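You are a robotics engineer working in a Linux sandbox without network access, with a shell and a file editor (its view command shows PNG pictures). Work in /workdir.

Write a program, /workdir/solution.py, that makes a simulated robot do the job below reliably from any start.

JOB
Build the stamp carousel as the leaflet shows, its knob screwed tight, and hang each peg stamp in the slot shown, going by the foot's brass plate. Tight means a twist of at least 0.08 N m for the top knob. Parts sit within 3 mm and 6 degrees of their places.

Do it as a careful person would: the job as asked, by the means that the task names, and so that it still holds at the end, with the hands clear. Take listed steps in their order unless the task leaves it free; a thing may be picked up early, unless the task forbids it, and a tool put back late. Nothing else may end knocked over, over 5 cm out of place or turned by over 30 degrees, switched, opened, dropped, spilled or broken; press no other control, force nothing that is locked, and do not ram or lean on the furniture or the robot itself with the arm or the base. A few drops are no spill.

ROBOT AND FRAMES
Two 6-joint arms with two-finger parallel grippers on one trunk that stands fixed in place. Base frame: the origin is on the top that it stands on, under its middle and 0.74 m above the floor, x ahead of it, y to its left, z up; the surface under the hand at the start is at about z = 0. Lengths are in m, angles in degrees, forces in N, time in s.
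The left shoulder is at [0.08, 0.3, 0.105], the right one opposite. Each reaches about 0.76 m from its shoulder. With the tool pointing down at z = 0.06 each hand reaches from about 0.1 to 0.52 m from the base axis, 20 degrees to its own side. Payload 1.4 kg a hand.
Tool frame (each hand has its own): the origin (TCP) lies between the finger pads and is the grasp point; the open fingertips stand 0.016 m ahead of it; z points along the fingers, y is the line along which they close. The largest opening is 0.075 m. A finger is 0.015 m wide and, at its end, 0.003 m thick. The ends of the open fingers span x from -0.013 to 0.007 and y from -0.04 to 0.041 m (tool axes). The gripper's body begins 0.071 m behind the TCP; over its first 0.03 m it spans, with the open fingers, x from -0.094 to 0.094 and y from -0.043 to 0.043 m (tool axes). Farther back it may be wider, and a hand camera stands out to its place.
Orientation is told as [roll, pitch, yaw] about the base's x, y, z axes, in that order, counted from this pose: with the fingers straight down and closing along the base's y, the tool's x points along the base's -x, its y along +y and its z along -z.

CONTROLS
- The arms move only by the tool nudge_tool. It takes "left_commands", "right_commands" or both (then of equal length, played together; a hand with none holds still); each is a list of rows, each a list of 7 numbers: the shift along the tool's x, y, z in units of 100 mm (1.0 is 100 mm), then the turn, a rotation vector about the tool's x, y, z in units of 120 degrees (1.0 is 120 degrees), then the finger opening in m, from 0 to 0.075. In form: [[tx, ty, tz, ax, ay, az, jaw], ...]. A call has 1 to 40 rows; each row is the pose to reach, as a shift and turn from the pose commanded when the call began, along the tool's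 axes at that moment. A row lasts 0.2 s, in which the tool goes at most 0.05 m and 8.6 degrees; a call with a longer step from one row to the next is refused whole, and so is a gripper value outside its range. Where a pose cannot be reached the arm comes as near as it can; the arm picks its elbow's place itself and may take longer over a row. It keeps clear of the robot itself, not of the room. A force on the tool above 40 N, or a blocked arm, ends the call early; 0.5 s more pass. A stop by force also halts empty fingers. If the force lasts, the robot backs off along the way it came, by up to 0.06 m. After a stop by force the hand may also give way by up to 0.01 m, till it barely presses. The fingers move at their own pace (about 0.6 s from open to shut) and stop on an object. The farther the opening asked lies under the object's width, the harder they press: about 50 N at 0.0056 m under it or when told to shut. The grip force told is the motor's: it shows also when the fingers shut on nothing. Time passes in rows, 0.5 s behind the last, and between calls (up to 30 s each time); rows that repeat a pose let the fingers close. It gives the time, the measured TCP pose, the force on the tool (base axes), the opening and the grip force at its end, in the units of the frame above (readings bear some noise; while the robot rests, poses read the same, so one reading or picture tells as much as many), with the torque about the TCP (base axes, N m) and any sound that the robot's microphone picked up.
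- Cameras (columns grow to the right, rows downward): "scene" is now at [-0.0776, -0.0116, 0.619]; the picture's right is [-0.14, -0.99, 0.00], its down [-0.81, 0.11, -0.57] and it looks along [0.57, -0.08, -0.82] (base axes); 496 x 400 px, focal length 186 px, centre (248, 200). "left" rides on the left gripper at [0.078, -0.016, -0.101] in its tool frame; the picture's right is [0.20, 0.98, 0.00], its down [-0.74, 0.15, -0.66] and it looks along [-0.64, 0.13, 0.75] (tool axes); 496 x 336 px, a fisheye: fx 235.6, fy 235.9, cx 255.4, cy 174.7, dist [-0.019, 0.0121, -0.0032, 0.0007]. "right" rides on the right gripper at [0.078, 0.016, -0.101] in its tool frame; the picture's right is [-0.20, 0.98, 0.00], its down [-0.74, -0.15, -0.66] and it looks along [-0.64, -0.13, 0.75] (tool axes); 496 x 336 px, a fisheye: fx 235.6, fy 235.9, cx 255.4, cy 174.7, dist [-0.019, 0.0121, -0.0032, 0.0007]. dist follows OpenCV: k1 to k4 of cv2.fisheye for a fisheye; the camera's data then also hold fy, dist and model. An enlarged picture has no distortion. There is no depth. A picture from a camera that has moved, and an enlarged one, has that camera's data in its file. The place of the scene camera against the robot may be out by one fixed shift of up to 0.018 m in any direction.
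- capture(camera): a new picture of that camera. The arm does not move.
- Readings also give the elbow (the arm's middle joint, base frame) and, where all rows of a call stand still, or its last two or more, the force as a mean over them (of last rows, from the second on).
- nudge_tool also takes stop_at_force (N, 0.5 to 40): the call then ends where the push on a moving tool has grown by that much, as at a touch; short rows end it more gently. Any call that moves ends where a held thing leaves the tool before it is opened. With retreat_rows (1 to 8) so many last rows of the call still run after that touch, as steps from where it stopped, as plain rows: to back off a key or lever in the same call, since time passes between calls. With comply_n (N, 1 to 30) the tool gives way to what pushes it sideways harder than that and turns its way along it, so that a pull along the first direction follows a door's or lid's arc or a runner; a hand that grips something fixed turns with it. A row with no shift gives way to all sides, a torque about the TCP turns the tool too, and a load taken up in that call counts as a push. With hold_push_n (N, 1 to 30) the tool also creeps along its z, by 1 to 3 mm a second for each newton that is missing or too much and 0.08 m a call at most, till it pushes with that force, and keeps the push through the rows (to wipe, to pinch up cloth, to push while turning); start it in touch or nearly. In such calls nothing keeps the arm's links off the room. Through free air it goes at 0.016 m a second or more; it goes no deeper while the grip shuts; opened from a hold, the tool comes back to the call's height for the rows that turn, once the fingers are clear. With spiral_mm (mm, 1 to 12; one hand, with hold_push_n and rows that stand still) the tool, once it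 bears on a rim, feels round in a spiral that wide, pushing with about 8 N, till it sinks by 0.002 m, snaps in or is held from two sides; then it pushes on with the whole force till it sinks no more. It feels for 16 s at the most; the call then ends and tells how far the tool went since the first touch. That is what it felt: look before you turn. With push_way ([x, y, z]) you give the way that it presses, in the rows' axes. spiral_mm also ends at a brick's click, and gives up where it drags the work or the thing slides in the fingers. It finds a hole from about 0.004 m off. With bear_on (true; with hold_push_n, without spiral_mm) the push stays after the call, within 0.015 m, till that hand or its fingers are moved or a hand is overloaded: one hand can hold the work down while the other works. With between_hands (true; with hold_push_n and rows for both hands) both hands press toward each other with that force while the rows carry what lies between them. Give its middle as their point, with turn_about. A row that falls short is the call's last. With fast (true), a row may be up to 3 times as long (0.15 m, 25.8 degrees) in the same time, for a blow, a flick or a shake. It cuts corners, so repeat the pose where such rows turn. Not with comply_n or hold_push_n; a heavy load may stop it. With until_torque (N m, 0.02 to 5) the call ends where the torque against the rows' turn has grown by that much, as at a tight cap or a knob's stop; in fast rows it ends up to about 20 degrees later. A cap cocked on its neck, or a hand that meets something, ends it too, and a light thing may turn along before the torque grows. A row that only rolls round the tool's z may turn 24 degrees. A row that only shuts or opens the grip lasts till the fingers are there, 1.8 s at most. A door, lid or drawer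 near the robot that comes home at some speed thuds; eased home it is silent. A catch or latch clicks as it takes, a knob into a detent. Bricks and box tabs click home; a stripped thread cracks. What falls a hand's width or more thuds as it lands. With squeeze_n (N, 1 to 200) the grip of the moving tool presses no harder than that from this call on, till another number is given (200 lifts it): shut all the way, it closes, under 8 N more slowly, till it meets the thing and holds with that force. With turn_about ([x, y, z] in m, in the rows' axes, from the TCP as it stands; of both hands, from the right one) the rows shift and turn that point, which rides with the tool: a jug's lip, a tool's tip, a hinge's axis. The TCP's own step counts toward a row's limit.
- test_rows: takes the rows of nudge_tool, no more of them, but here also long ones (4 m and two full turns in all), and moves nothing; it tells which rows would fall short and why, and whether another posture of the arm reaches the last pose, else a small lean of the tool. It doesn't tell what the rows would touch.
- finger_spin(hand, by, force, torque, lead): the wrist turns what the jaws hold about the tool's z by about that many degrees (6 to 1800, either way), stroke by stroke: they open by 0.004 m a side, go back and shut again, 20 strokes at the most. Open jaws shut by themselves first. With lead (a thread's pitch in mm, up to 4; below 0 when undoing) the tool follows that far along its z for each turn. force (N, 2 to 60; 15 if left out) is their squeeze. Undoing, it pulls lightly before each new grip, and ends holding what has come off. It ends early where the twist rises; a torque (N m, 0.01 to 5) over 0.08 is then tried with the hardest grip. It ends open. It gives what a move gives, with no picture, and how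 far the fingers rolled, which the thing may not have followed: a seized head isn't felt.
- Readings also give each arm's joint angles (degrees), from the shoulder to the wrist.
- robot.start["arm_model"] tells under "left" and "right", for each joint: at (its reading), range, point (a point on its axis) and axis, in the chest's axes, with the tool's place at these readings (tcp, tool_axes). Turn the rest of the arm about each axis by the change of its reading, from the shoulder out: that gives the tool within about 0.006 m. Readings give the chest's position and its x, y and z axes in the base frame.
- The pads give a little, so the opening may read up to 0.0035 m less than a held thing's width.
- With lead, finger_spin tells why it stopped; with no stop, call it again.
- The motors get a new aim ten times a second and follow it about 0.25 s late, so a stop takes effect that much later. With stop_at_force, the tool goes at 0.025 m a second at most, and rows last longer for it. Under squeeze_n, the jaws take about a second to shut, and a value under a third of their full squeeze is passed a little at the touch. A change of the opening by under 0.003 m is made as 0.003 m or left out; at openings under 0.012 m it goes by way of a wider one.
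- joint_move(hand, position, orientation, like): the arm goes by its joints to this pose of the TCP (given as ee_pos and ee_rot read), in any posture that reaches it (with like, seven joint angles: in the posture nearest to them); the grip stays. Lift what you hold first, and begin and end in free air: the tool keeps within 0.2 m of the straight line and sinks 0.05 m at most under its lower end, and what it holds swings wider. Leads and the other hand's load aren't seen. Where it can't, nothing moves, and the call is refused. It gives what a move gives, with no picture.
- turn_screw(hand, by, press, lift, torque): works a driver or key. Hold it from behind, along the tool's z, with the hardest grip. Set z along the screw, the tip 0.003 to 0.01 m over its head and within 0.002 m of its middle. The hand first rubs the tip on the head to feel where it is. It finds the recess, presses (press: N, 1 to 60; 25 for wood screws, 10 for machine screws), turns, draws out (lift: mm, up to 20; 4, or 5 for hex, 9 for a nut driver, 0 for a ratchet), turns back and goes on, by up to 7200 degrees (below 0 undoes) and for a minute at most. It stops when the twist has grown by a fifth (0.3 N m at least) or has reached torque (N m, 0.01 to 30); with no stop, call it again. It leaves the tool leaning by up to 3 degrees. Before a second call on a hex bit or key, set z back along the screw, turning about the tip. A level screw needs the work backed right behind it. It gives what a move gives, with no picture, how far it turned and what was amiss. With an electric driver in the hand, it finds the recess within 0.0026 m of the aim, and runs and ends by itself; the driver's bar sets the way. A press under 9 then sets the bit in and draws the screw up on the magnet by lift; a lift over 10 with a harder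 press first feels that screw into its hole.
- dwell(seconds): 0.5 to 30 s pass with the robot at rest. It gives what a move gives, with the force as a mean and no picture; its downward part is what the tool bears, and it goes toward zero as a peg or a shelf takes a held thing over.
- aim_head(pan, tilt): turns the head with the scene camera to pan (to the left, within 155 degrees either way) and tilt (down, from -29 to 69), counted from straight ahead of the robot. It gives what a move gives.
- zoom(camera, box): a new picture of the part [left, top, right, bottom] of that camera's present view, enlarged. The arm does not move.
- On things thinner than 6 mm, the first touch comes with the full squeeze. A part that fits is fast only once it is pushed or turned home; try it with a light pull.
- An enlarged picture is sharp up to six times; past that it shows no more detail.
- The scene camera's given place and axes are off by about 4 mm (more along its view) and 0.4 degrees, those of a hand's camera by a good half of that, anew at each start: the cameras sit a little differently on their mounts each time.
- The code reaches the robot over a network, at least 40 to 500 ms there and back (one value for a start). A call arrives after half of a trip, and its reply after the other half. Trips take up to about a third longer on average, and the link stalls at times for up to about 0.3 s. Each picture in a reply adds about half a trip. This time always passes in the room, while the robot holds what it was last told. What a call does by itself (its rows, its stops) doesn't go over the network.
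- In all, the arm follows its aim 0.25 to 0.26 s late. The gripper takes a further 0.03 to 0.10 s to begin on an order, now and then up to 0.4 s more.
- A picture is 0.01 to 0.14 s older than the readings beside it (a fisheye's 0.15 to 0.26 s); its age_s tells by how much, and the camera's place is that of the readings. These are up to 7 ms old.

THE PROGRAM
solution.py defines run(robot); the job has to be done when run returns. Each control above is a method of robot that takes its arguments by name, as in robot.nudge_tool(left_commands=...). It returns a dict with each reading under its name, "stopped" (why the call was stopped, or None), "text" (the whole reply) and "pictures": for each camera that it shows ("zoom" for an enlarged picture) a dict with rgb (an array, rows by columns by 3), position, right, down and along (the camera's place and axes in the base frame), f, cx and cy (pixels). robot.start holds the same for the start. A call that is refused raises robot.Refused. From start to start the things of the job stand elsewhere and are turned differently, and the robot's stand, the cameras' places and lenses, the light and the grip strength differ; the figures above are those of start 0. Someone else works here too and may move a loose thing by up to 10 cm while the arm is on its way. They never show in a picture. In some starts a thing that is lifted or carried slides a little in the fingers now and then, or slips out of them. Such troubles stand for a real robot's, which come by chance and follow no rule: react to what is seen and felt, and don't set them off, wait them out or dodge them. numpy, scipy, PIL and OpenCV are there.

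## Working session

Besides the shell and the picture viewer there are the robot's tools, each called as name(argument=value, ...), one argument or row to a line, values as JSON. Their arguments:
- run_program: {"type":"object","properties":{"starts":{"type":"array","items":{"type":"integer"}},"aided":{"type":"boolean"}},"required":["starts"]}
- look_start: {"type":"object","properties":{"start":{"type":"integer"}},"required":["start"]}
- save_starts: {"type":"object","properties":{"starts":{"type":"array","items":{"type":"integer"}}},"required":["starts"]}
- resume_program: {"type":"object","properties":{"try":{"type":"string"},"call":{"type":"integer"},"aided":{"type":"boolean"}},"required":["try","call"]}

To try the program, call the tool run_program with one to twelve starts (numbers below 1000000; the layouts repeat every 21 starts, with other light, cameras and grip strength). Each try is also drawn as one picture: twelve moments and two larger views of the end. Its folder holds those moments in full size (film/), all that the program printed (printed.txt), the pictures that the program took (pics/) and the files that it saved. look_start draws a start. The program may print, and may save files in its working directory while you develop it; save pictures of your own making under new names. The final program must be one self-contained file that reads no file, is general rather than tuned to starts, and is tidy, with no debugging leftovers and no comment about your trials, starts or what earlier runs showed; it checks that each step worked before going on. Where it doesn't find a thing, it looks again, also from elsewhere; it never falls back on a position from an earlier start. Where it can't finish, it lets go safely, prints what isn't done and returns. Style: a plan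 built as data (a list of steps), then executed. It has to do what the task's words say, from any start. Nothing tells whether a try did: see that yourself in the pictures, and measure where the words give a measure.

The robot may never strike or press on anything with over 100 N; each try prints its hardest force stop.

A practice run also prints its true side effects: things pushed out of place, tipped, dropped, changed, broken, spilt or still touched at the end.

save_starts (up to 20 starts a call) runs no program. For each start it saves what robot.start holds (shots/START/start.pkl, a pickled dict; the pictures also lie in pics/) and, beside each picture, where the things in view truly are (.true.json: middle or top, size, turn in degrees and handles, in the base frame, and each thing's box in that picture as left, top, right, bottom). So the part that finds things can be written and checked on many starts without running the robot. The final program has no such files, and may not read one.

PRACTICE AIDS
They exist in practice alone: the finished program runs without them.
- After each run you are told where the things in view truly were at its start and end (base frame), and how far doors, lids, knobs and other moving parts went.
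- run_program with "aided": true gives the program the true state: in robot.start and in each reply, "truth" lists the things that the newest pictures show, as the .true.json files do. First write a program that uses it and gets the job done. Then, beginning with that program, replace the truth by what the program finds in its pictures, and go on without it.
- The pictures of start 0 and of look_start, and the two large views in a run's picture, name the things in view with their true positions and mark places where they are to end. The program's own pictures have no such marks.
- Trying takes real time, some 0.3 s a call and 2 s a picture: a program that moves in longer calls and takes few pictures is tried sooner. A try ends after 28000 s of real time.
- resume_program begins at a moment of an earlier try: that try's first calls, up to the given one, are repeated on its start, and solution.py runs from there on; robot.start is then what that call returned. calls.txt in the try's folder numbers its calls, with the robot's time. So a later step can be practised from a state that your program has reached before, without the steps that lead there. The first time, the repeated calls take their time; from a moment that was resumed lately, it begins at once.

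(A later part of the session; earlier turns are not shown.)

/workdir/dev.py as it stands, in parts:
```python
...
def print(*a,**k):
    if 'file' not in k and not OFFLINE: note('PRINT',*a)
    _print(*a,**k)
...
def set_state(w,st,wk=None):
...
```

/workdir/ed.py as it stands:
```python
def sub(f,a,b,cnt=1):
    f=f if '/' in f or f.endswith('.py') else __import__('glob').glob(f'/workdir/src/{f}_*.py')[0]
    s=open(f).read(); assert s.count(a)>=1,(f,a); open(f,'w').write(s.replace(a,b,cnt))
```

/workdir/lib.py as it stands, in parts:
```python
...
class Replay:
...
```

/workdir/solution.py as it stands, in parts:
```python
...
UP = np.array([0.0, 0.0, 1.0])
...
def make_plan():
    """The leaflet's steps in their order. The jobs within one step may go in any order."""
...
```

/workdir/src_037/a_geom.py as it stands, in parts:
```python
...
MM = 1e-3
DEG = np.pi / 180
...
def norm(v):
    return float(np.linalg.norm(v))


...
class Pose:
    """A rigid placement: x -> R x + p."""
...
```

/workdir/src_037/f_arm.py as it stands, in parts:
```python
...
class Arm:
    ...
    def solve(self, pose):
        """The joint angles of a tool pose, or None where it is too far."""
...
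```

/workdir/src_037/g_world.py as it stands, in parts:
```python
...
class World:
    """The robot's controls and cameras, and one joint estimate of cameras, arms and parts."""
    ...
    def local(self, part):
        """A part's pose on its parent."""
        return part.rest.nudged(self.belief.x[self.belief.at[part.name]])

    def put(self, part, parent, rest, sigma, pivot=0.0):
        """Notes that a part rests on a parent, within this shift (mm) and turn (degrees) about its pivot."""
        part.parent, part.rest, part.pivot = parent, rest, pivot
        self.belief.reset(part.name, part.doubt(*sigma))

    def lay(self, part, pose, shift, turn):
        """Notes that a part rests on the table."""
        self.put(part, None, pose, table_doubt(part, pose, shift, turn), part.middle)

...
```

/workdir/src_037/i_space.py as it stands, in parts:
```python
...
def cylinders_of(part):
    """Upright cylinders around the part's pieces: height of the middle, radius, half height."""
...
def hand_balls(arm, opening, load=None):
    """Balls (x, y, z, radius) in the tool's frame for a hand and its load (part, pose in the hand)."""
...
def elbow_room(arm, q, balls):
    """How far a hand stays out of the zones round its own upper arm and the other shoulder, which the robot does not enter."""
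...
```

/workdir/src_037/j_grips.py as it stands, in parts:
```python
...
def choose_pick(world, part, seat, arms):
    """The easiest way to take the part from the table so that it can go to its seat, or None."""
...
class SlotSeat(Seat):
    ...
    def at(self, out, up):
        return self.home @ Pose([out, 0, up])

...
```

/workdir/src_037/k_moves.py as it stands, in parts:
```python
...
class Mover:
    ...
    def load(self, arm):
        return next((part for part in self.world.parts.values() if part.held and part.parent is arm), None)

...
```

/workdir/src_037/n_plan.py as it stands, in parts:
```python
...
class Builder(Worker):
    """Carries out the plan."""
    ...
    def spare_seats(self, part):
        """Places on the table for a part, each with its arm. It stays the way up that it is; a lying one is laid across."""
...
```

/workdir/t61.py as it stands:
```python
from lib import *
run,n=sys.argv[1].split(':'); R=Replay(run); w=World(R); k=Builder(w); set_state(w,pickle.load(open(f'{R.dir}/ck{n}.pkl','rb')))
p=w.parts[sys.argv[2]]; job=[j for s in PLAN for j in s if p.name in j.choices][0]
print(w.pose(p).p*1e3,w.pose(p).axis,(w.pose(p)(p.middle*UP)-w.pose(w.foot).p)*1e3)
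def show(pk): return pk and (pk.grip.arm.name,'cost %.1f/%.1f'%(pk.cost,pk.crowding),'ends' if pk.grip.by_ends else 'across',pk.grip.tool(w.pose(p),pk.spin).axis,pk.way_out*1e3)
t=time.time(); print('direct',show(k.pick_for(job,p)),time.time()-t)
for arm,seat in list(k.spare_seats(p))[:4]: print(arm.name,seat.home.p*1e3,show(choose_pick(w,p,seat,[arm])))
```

View /workdir/o.png

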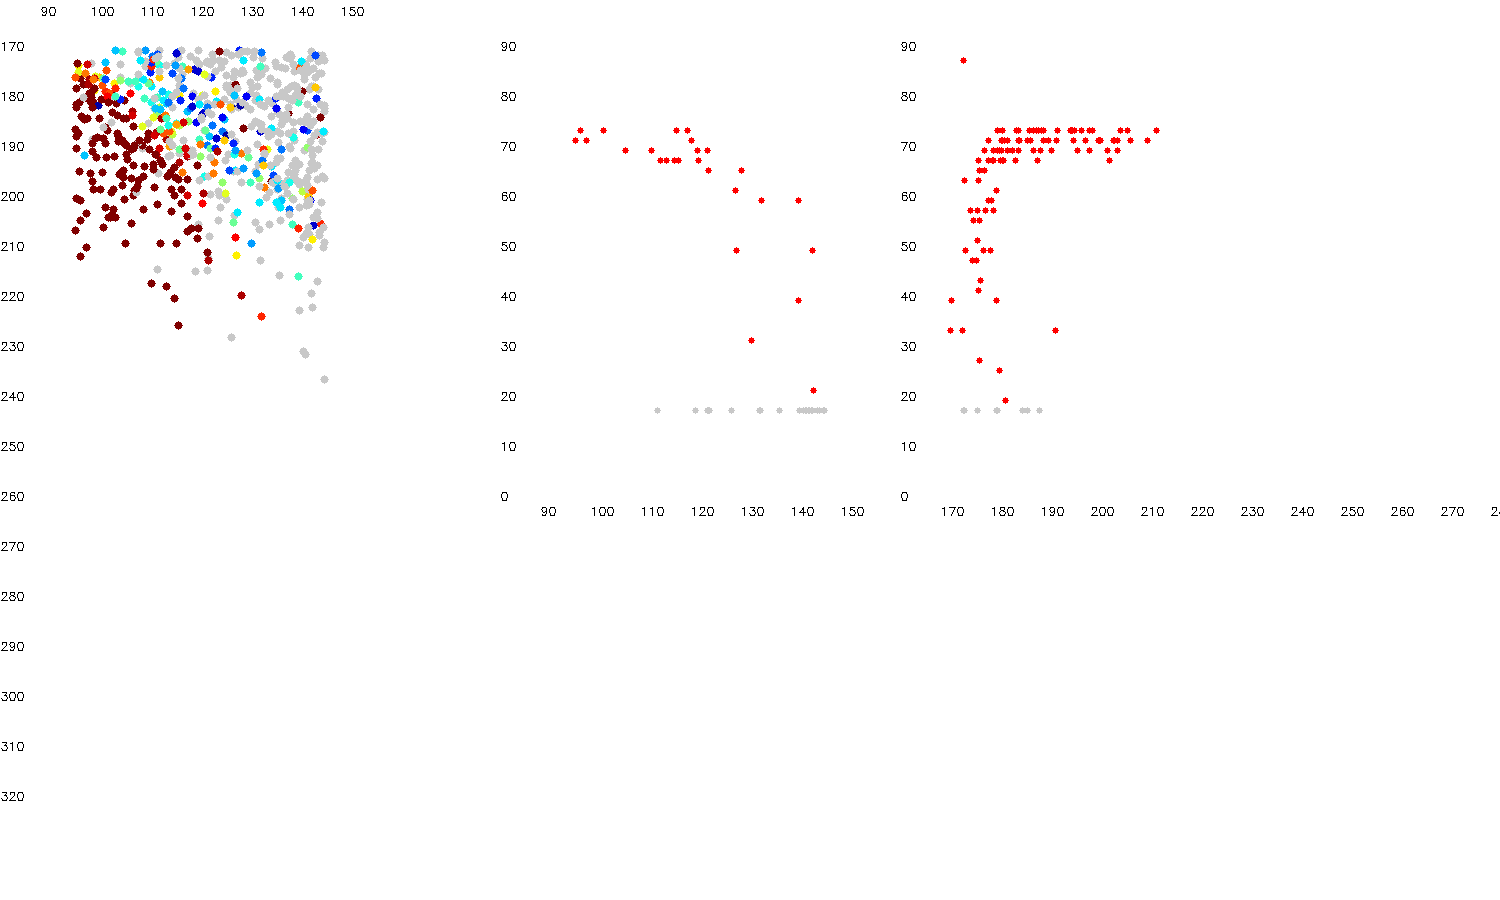

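```bash
cd /workdir; cat > t87.py <<'EOF'
from lib import *
from scipy.optimize import least_squares
A,S=pickle.load(open('plate.pkl','rb'))
R=Replay('026_start0'); w=World(R); L=w.arms['left']
Wb,Wf,Eb,Ef,Tb,Tf=[],[],[],[],[],[]
for P,why,n,op,sh in S:
    hb=hand_balls(L,op)
    if why=='ok':
        for T in (P[-1],P[20]): Wf.append(T(hb[:,:3])); Ef.append(elbow_room(L,L.solve(T),hb)); Tf.append(T)
    elif 'meet' in why and n>3:
        T=P[n-1]; Wb.append(T(hb[:,:3])); Eb.append(elbow_room(L,L.solve(T),hb)); Tb.append(T)
Wb,Wf,Eb,Ef=map(np.array,(Wb,Wf,Eb,Ef)); rad=hb[:,3]*1e3; Wb*=1e3; Wf*=1e3; Eb*=1e3; Ef*=1e3
for W in (Wb,Wf): W[...,1]=abs(W[...,1])
def box(W,p):
    d=np.stack([abs(W[...,0]-60)-p[0],abs(W[...,1]-300)-p[1],W[...,2]-p[2]],-1)
    return (np.linalg.norm(np.maximum(d,0),axis=-1)+np.minimum(d.max(-1),0)-rad).min(1)
def mast(W): return (np.hypot(W[...,0],W[...,1])-rad).min(1)-65
if __name__=='__main__':
    use=(Eb>6)&(mast(Wb)>8)
    f=least_squares(lambda p:box(Wb[use],p)-p[3],[38,102,52,3],loss='soft_l1',f_scale=1); print(f.x)
    for p in (f.x,[36,100,52],[36,100,54]):
        print(p,'boundary',np.percentile(box(Wb[use],p),[0,1,5,25,50,75,95,99,100]),'free',np.percentile(box(Wf,p),[0,0.2,1,5,25]))
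    p=[36,100,52]; d=box(Wb,p); rest=(d>8)&(mast(Wb)>8); print(rest.sum(),'elbow at other boundaries',np.percentile(Eb[rest],[0,5,25,50,75,95,99,100]),'free',np.percentile(Ef,[0,1,5,25]))
    for i in np.where(rest&(Eb>1))[0][:30]: print(Tb[i].p*1e3,Tb[i].axis,L.solve(Tb[i])/DEG,d[i].round(1),Eb[i].round(1))
EOF
python3 t87.py
```

```text
[ 47.4  111.25  65.16  -8.6 ]
[ 47.4  111.25  65.16  -8.6 ] boundary [-12.71 -11.96 -11.41  -9.89  -8.59  -7.35  -4.94  -2.13   9.06] free [-12.23 -11.34 -10.2   -7.84  -1.8 ]
[36, 100, 52] boundary [-0.81 -0.42  0.53  2.42  4.34  5.6   8.16 10.02 27.06] free [-0.47  0.38  1.55  4.13 11.52]
[36, 100, 54] boundary [-1.44 -0.78 -0.14  1.56  2.75  4.39  7.35  9.81 25.46] free [-0.47  0.06  1.14  3.86 11.33]
955 elbow at other boundaries [-12.99  -8.34  -4.06  -2.26  -0.54   5.31  30.    30.  ] free [-7.89 -2.03  2.16 11.42]
[134.1  210.76  38.  ] [ 0.17 -0.07 -0.98] [ 47.78 -35.93 147.94  58.24  94.33  23.74] 20.5 4.0
[116.58 209.28  74.  ] [ 0.25  0.2  -0.95] [ 96.29 -21.03 139.03  75.68 102.91 -42.55] 8.1 7.8
[123.25 229.01  84.  ] [ 0.51  0.47 -0.72] [104.8   -1.51 138.66  82.13 111.99 -24.6 ] 12.4 1.4
[135.99 206.99  24.  ] [ 0.2   0.15 -0.97] [ 50.26 -33.88 150.02  63.12 104.45  87.04] 8.8 9.6
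[134.75 207.8   26.  ] [ 0.22  0.15 -0.96] [ 52.17 -34.67 149.87  63.67 105.6   85.8 ] 9.4 7.6
[137.75 182.73  78.  ] [ 0.52  0.34 -0.78] [101.06  -1.54 134.64  76.03 116.48 -38.65] 21.3 30.0
[117.6  195.66  88.  ] [-0.07 -0.52 -0.85] [ 40.77 -51.31 142.98  69.59  64.11 -52.16] 19.4 1.5
[136.35 181.15  76.  ] [ 0.59  0.32 -0.74] [105.18   0.66 136.17  75.54 119.27 -37.65] 17.2 30.0
[100.1 195.4  40. ] [ 0.14 -0.13 -0.98] [ 66.78 -37.84 148.18  59.39  94.51  23.47] 8.7 3.2
[136.26 216.83  86.  ] [ 0.03 -0.54 -0.84] [ 22.37 -51.71 143.47  72.73  60.77 -60.4 ] 27.2 1.9
[108.03 183.3   50.  ] [ 0.21 -0.2  -0.96] [ 68.91 -40.47 147.08  57.97  97.2   24.41] 17.1 2.7
[125.74 213.73  60.  ] [-0.37 -0.22 -0.9 ] [  9.95 -13.45 140.96  72.52  73.38  38.12] 8.6 5.7
[ 95.7  183.99  74.  ] [ 0.11  0.37 -0.92] [ 88.17  -2.75 127.14  77.09  96.73 -16.59] 8.7 5.6
[115.43 215.94  70.  ] [-0.28 -0.   -0.96] [ 30.17 -17.38 136.65  74.69  81.92  29.48] 9.4 9.3
[ 97.04 187.62  68.  ] [-0.16  0.32 -0.93] [ 67.8   -1.87 127.22  75.88  88.32   4.31] 9.4 8.2
[128.95 237.44  88.  ] [ 0.3   0.34 -0.89] [ 92.71 -19.34 138.88  81.94 106.47 -35.77] 25.6 1.2
[138.22 203.92  36.  ] [ 0.64  0.17 -0.75] [ 87.87 -30.29 150.16  70.83 129.99 106.39] 8.7 2.6
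[142.87 222.35  32.  ] [ 0.12 -0.03 -0.99] [ 38.73 -32.32 147.98  57.68  92.76  22.38] 29.4 3.1
[119.01 200.98  30.  ] [ 0.21  0.01 -0.98] [ 55.89 -36.75 149.87  60.63 100.55  59.1 ] 9.0 1.9
[115.09 212.31  72.  ] [-0.46 -0.15 -0.88] [ 17.05  -9.84 137.17  76.9   74.08  31.37] 8.5 9.5
[135.33 212.64  38.  ] [-0.02 -0.2  -0.98] [ 52.69 -36.88 148.18  60.43  81.98 -43.84] 13.8 4.6
[141.23 221.44  26.  ] [ 0.05 -0.01 -1.  ] [ 37.78 -26.75 147.21  56.95  90.94  20.04] 28.6 1.4
[126.52 195.22  86.  ] [-0.05 -0.52 -0.85] [ 38.26 -49.64 143.07  68.17  64.15 -52.65] 20.9 2.2
[124.91 199.    24.  ] [ 0.29  0.03 -0.96] [ 60.25 -37.24 151.44  58.88 105.65  65.8 ] 9.1 4.1
[125.37 207.84  48.  ] [ 0.26 -0.14 -0.96] [ 56.24 -44.34 148.65  60.55  97.88  26.87] 13.3 5.1
[121.53 212.59  32.  ] [ 0.1  -0.05 -0.99] [ 49.92 -33.8  148.62  58.92  92.58  22.33] 8.4 2.8
[116.28 175.58  50.  ] [ 0.47  0.21 -0.86] [107.79  -5.3  139.95  67.39 112.5  -43.38] 8.4 30.0
[ 99.79 172.25  40.  ] [-0.05 -0.1  -0.99] [ 79.25 -27.03 143.65  58.24  86.02 -37.67] 9.4 8.9
[127.   176.98  86.  ] [ 0.63  0.29 -0.72] [110.01   0.89 134.8   78.7  119.77 -35.96] 23.0 30.0
[129.47 202.75  20.  ] [-0.15 -0.2  -0.97] [ 13.6  -27.66 153.66  59.84  76.45  66.42] 9.2 5.3
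```

```bash
cd /workdir; cat > p39.py <<'EOF'
from ed import sub
sub('i','''# The robot's mast, and the columns and base plates of its arms: middle, axis, radius, half height.
FIXTURES = [[0, 0, 0.35, 0, 0, 1, 0.065, 0.35],
            [0.06, 0.3, 0.04, 0, 0, 1, 0.055, 0.04], [0.06, 0.3, 0.005, 0, 1, 0, 0.058, 0.124],
            [0.06, -0.3, 0.04, 0, 0, 1, 0.055, 0.04], [0.06, -0.3, 0.005, 0, 1, 0, 0.058, 0.124]]
''','''# The robot's mast and the columns of its arms: middle, axis, radius, half height.
FIXTURES = [[0, 0, 0.35, 0, 0, 1, 0.065, 0.35], [0.06, 0.3, 0.04, 0, 0, 1, 0.055, 0.04], [0.06, -0.3, 0.04, 0, 0, 1, 0.055, 0.04]]
''')
sub('i','''class Space:
''','''def base_gaps(points):
    """How far points stay out of the boxes over the arms' base plates, which the robot does not enter."""
    beyond = np.abs(np.abs(points) - (0.06, 0.3, 0)) - (0.036, 0.1, 0.052)
    return np.linalg.norm(np.maximum(beyond, 0), axis=1, keepdims=True) - 6 * MM


class Space:
''')
sub('i','''        clutter = min(map(np.min, outside), default=1)
''','''        clutter = min(map(np.min, outside + [base_gaps(points) - radii]))
''')
sub('j','''    """A free place on the table."""
    tilts = (22, 30, 14, 6, 36, -4, -14, -24)
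''','''    """A free place on the table."""
    tilts = (22, 30, 14, 6, 36, -4, -14, -24, -34, -42)
''')
EOF
python3 p39.py; grep -n "FIXTURES\|clutter" src/*.py; python3 t61.py 037_start59:393 black; python3 t61.py 037_start59:421 black
cat > t88.py <<'EOF'
from lib import *
R=Replay('037_start59'); w=World(R); k=Builder(w); set_state(w,pickle.load(open(f'{R.dir}/ck421.pkl','rb')))
w.belief.x[w.belief.at['left']]=0; w.belief.x[w.belief.at['right']]=0
for n in ('black','knob','collar1','collar2'):
    if not w.parts[n].mounted: w.lay(w.parts[n],Pose([0.48,0.28,0]),1,1)
for name in sys.argv[1:]:
    p=w.parts[name]; keep=p.parent,w.local(p); print(name,'   x:',*['%5d'%x for x in (70,85,100,108,114,120,128,136,146,160)])
    r=cylinders_of(p)[:,1].max()*1e3
    for y in (0,-60,-90,-120,-150,-170,-185,-200,-220,-240,-260,-280,-300,-320):
        out=[]
        for x in (70,85,100,108,114,120,128,136,146,160):
            if np.hypot(max(x-96,0),max(200-abs(y),0))<r or np.hypot(x-60,abs(y)-300)<50+r or np.hypot(x,y)<60+r: out.append('    #'); continue
            w.lay(p,Pose([x*MM,y*MM,0]),1,1); best=None
            for arm,seat in k.spare_seats(p):
                best=choose_pick(w,p,seat,[arm])
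                if best: break
            out.append('%4.0f'%best.crowding+best.grip.arm.name[0] if best else '    -')
        print('%9d  '%y,*out,flush=True)
    w.put(p,*keep,np.zeros(6))
EOF
(timeout 500 python3 t88.py black > a.txt &  timeout 500 python3 t88.py yellow > b.txt; wait); cat a.txt b.txt
```

```text
src/g_world.py:98:        self.white, self.full_view, self.clutter, self.fence = {}, {}, [], fence_around([(0.5, 0.3), (0.5, -0.3)])
src/h_find.py:121:    def clutter(self):
src/i_space.py:43:FIXTURES = [[0, 0, 0.35, 0, 0, 1, 0.065, 0.35], [0.06, 0.3, 0.04, 0, 0, 1, 0.055, 0.04], [0.06, -0.3, 0.04, 0, 0, 1, 0.055, 0.04]]
src/i_space.py:76:    """What a hand has to keep clear of: the table and its clutter, the robot's fixtures, the parts, and further `balls`."""
src/i_space.py:79:        frames, rows, self.owners = world.frames(world.belief.x), list(FIXTURES), [None] * (2 + len(FIXTURES))
src/i_space.py:86:        self.clutter, self.fence = world.clutter, world.fence
src/i_space.py:90:        """The distance of the balls from the table, from the clutter and from each other thing, up to 3 cm."""
src/i_space.py:102:        outside = [(points @ faces[:, :3].T + faces[:, 3]).max(1, keepdims=True) - radii for faces in self.clutter]
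src/i_space.py:103:        clutter = min(map(np.min, outside + [base_gaps(points) - radii]))
src/i_space.py:104:        return np.minimum(np.r_[(points[:, 2:] - radii).min(), clutter, gaps], 0.03)
src/l_look.py:104:            self.world.clutter = Finder(self.world, sighting, WORK_AREA).clutter()
[ 113.92 -207.08    0.  ] [0. 0. 1.] [-206.91 -240.84   23.2 ]
direct ('right', 'cost 14.8/2.6', 'across', array([-0.41,  0.  , -0.91]), array([0., 0., 0.])) 0.252910852432251
right [ 300. -280.    0.] ('right', 'cost 7.2/2.6', 'across', array([-0.41,  0.  , -0.91]), array([0., 0., 0.]))
right [ 350. -280.    0.] ('right', 'cost 7.3/2.6', 'across', array([-0.41,  0.  , -0.91]), array([0., 0., 0.]))
right [ 400. -280.    0.] ('right', 'cost 7.4/2.6', 'across', array([-0.41,  0.  , -0.91]), array([0., 0., 0.]))
left [400. 220.   0.] ('left', 'cost 37.2/12.8', 'across', array([-0.35, -0.2 , -0.91]), array([0., 0., 0.]))
[ 114.55 -203.65    0.  ] [0. 0. 1.] [-206.38 -237.53   23.2 ]
direct ('right', 'cost 13.4/1.3', 'across', array([-0.4 , -0.07, -0.91]), array([0., 0., 0.])) 0.3824195861816406
right [ 300. -280.    0.] ('right', 'cost 5.8/0.5', 'across', array([-0.24, -0.04, -0.97]), array([0., 0., 0.]))
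right [ 350. -280.    0.] ('right', 'cost 5.8/0.5', 'across', array([-0.24, -0.04, -0.97]), array([0., 0., 0.]))
right [ 400. -280.    0.] ('right', 'cost 6.0/0.5', 'across', array([-0.24, -0.04, -0.97]), array([0., 0., 0.]))
left [400. 220.   0.] ('left', 'cost 16.9/15.9', 'across', array([-0.51, -0.29, -0.81]), array([0., 0., 0.]))
black    x:    70    85   100   108   114   120   128   136   146   160
        0      7l    2l    1l    2l    4l    0l    0l    0l    0l    0l
      -60      1r    0r    1r    0r    0r    0r    0r    0r    0r    0r
      -90      0r    0r    0r    0r    0r    0r    0r    0r    0r    0r
     -120      0r    0r    0r    0r    0r    0r    0r    0r    0r    0r
     -150      0r    0r    0r    0r    0r    0r    0r    0r    0r    0r
     -170      3r    0r    0r    0r    0r    0r    0r    0r    0r    0r
     -185     13r   12r    2r    0r    0r    0r    0r    0r    0r    0r
     -200       #     #     #    2r    1r    0r    0r    0r    0r    0r
     -220       #     #     #     -   10r    0r    0r    0r    0r    0r
     -240       #     #     #     -   19r    3r    1r    3r    2r    0r
     -260       #     #     #     -     -   17l    8r    2r    1r    0r
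     -280       #     #     #     #     #     -     -   24r   12r    1r
     -300       #     #     #     #     #     -     -   91r   46r    2r
     -320       #     #     #     #     #     -     -  137r  107r    8r
yellow    x:    70    85   100   108   114   120   128   136   146   160
        0       #    2l    1l    2l    5l    0l    0l    0l    0l    0l
      -60      1r    0r    1r    0r    0r    0r    0r    0r    0r    0r
      -90      0r    0r    0r    0r    0r    0r    0r    0r    0r    0r
     -120      0r    0r    0r    0r    0r    0r    0r    0r    0r    0r
     -150      0r    0r    0r    0r    0r    0r    0r    0r    0r    0r
     -170      3r    0r    0r    0r    0r    0r    0r    0r    0r    0r
     -185     14r   12r    2r    0r    0r    0r    0r    0r    0r    0r
     -200       #     #     #     #    1r    0r    0r    0r    0r    0r
     -220       #     #     #     #   16r    6r    0r    0r    0r    0r
     -240       #     #     #     #     -   12r    2r    2r    1r    0r
     -260       #     #     #     #     -   20l   10r    4r    1r    0r
     -280       #     #     #     #     #     #     -   33r   12r    1r
     -300       #     #     #     #     #     #     -   80r   44r    3r
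     -320       #     #     #     #     #     #     -  163r   95r    9r
```

```bash
cd /workdir; cat > p40.py <<'EOF'
from ed import sub
sub('i','''FIXTURES = [[0, 0, 0.35, 0, 0, 1, 0.065, 0.35], [0.06, 0.3, 0.04, 0, 0, 1, 0.055, 0.04], [0.06, -0.3, 0.04, 0, 0, 1, 0.055, 0.04]]
''','''FIXTURES = [[0, 0, 0.35, *UP, 0.065, 0.35], [0.06, 0.3, 0.04, *UP, 0.055, 0.04], [0.06, -0.3, 0.04, *UP, 0.055, 0.04]]
''')
EOF
python3 p40.py; python3 t61.py 037_start59:421 black | head -3; cat build.py; python3 build.py; cp -r src src_039; wc solution.py; awk 'length>130' solution.py | wc -l; grep -n "open(\|pickle\|import \|print(" solution.py; python3 -c "import solution; print(len(solution.make_plan()))"; head -40 solution.py
```

```text
[ 114.55 -203.65    0.  ] [0. 0. 1.] [-206.38 -237.53   23.2 ]
direct ('right', 'cost 13.4/1.3', 'across', array([-0.4 , -0.07, -0.91]), array([0., 0., 0.])) 0.37206172943115234
right [ 300. -280.    0.] ('right', 'cost 5.8/0.5', 'across', array([-0.24, -0.04, -0.97]), array([0., 0., 0.]))
import sys,glob
src=[open(f).read().strip('\n') for f in sorted(glob.glob('/workdir/src/*.py'))]
extra=[open(f).read() for f in sys.argv[1:]]
open('/workdir/solution.py','w').write('\n\n\n'.join(src+extra)+'\n')
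  2716  16638 135269 solution.py
0
7:from contextlib import contextmanager
8:from itertools import product
10:import cv2
11:import numpy as np
12:from scipy.spatial import ConvexHull
13:from scipy.spatial.distance import cdist
14:from scipy.spatial.transform import Rotation
2673:                print(f'{name}: {trouble}')
2712:        print('Not done: ' + ', '.join(undone) if undone else 'The carousel is built.')
9
"""Builds the stamp carousel as its leaflet shows.

The parts are found, and followed in the fingers, by fitting their outlines to pictures. The same fits correct the
cameras' places and the arms' readings, so that all moves are made in true poses. The plan (`make_plan`, at the end)
is a list of steps. Each job in it is confirmed by sight; after a mishap the robot looks round and tries it again.
"""
from contextlib import contextmanager
from itertools import product

import cv2
import numpy as np
from scipy.spatial import ConvexHull
from scipy.spatial.distance import cdist
from scipy.spatial.transform import Rotation

MM = 1e-3
DEG = np.pi / 180
UP = np.array([0.0, 0.0, 1.0])


# ---------------------------------------------------------------- geometry

def vec(*values):
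    return np.array(values, float)


def norm(v):
    return float(np.linalg.norm(v))


def unit(v):
    return v / max(norm(v), 1e-12)


def skew(v):
    return np.array([[0, -v[2], v[1]], [v[2], 0, -v[0]], [-v[1], v[0], 0]])


def rot(v):
    """Rotation matrix of a rotation vector."""
```

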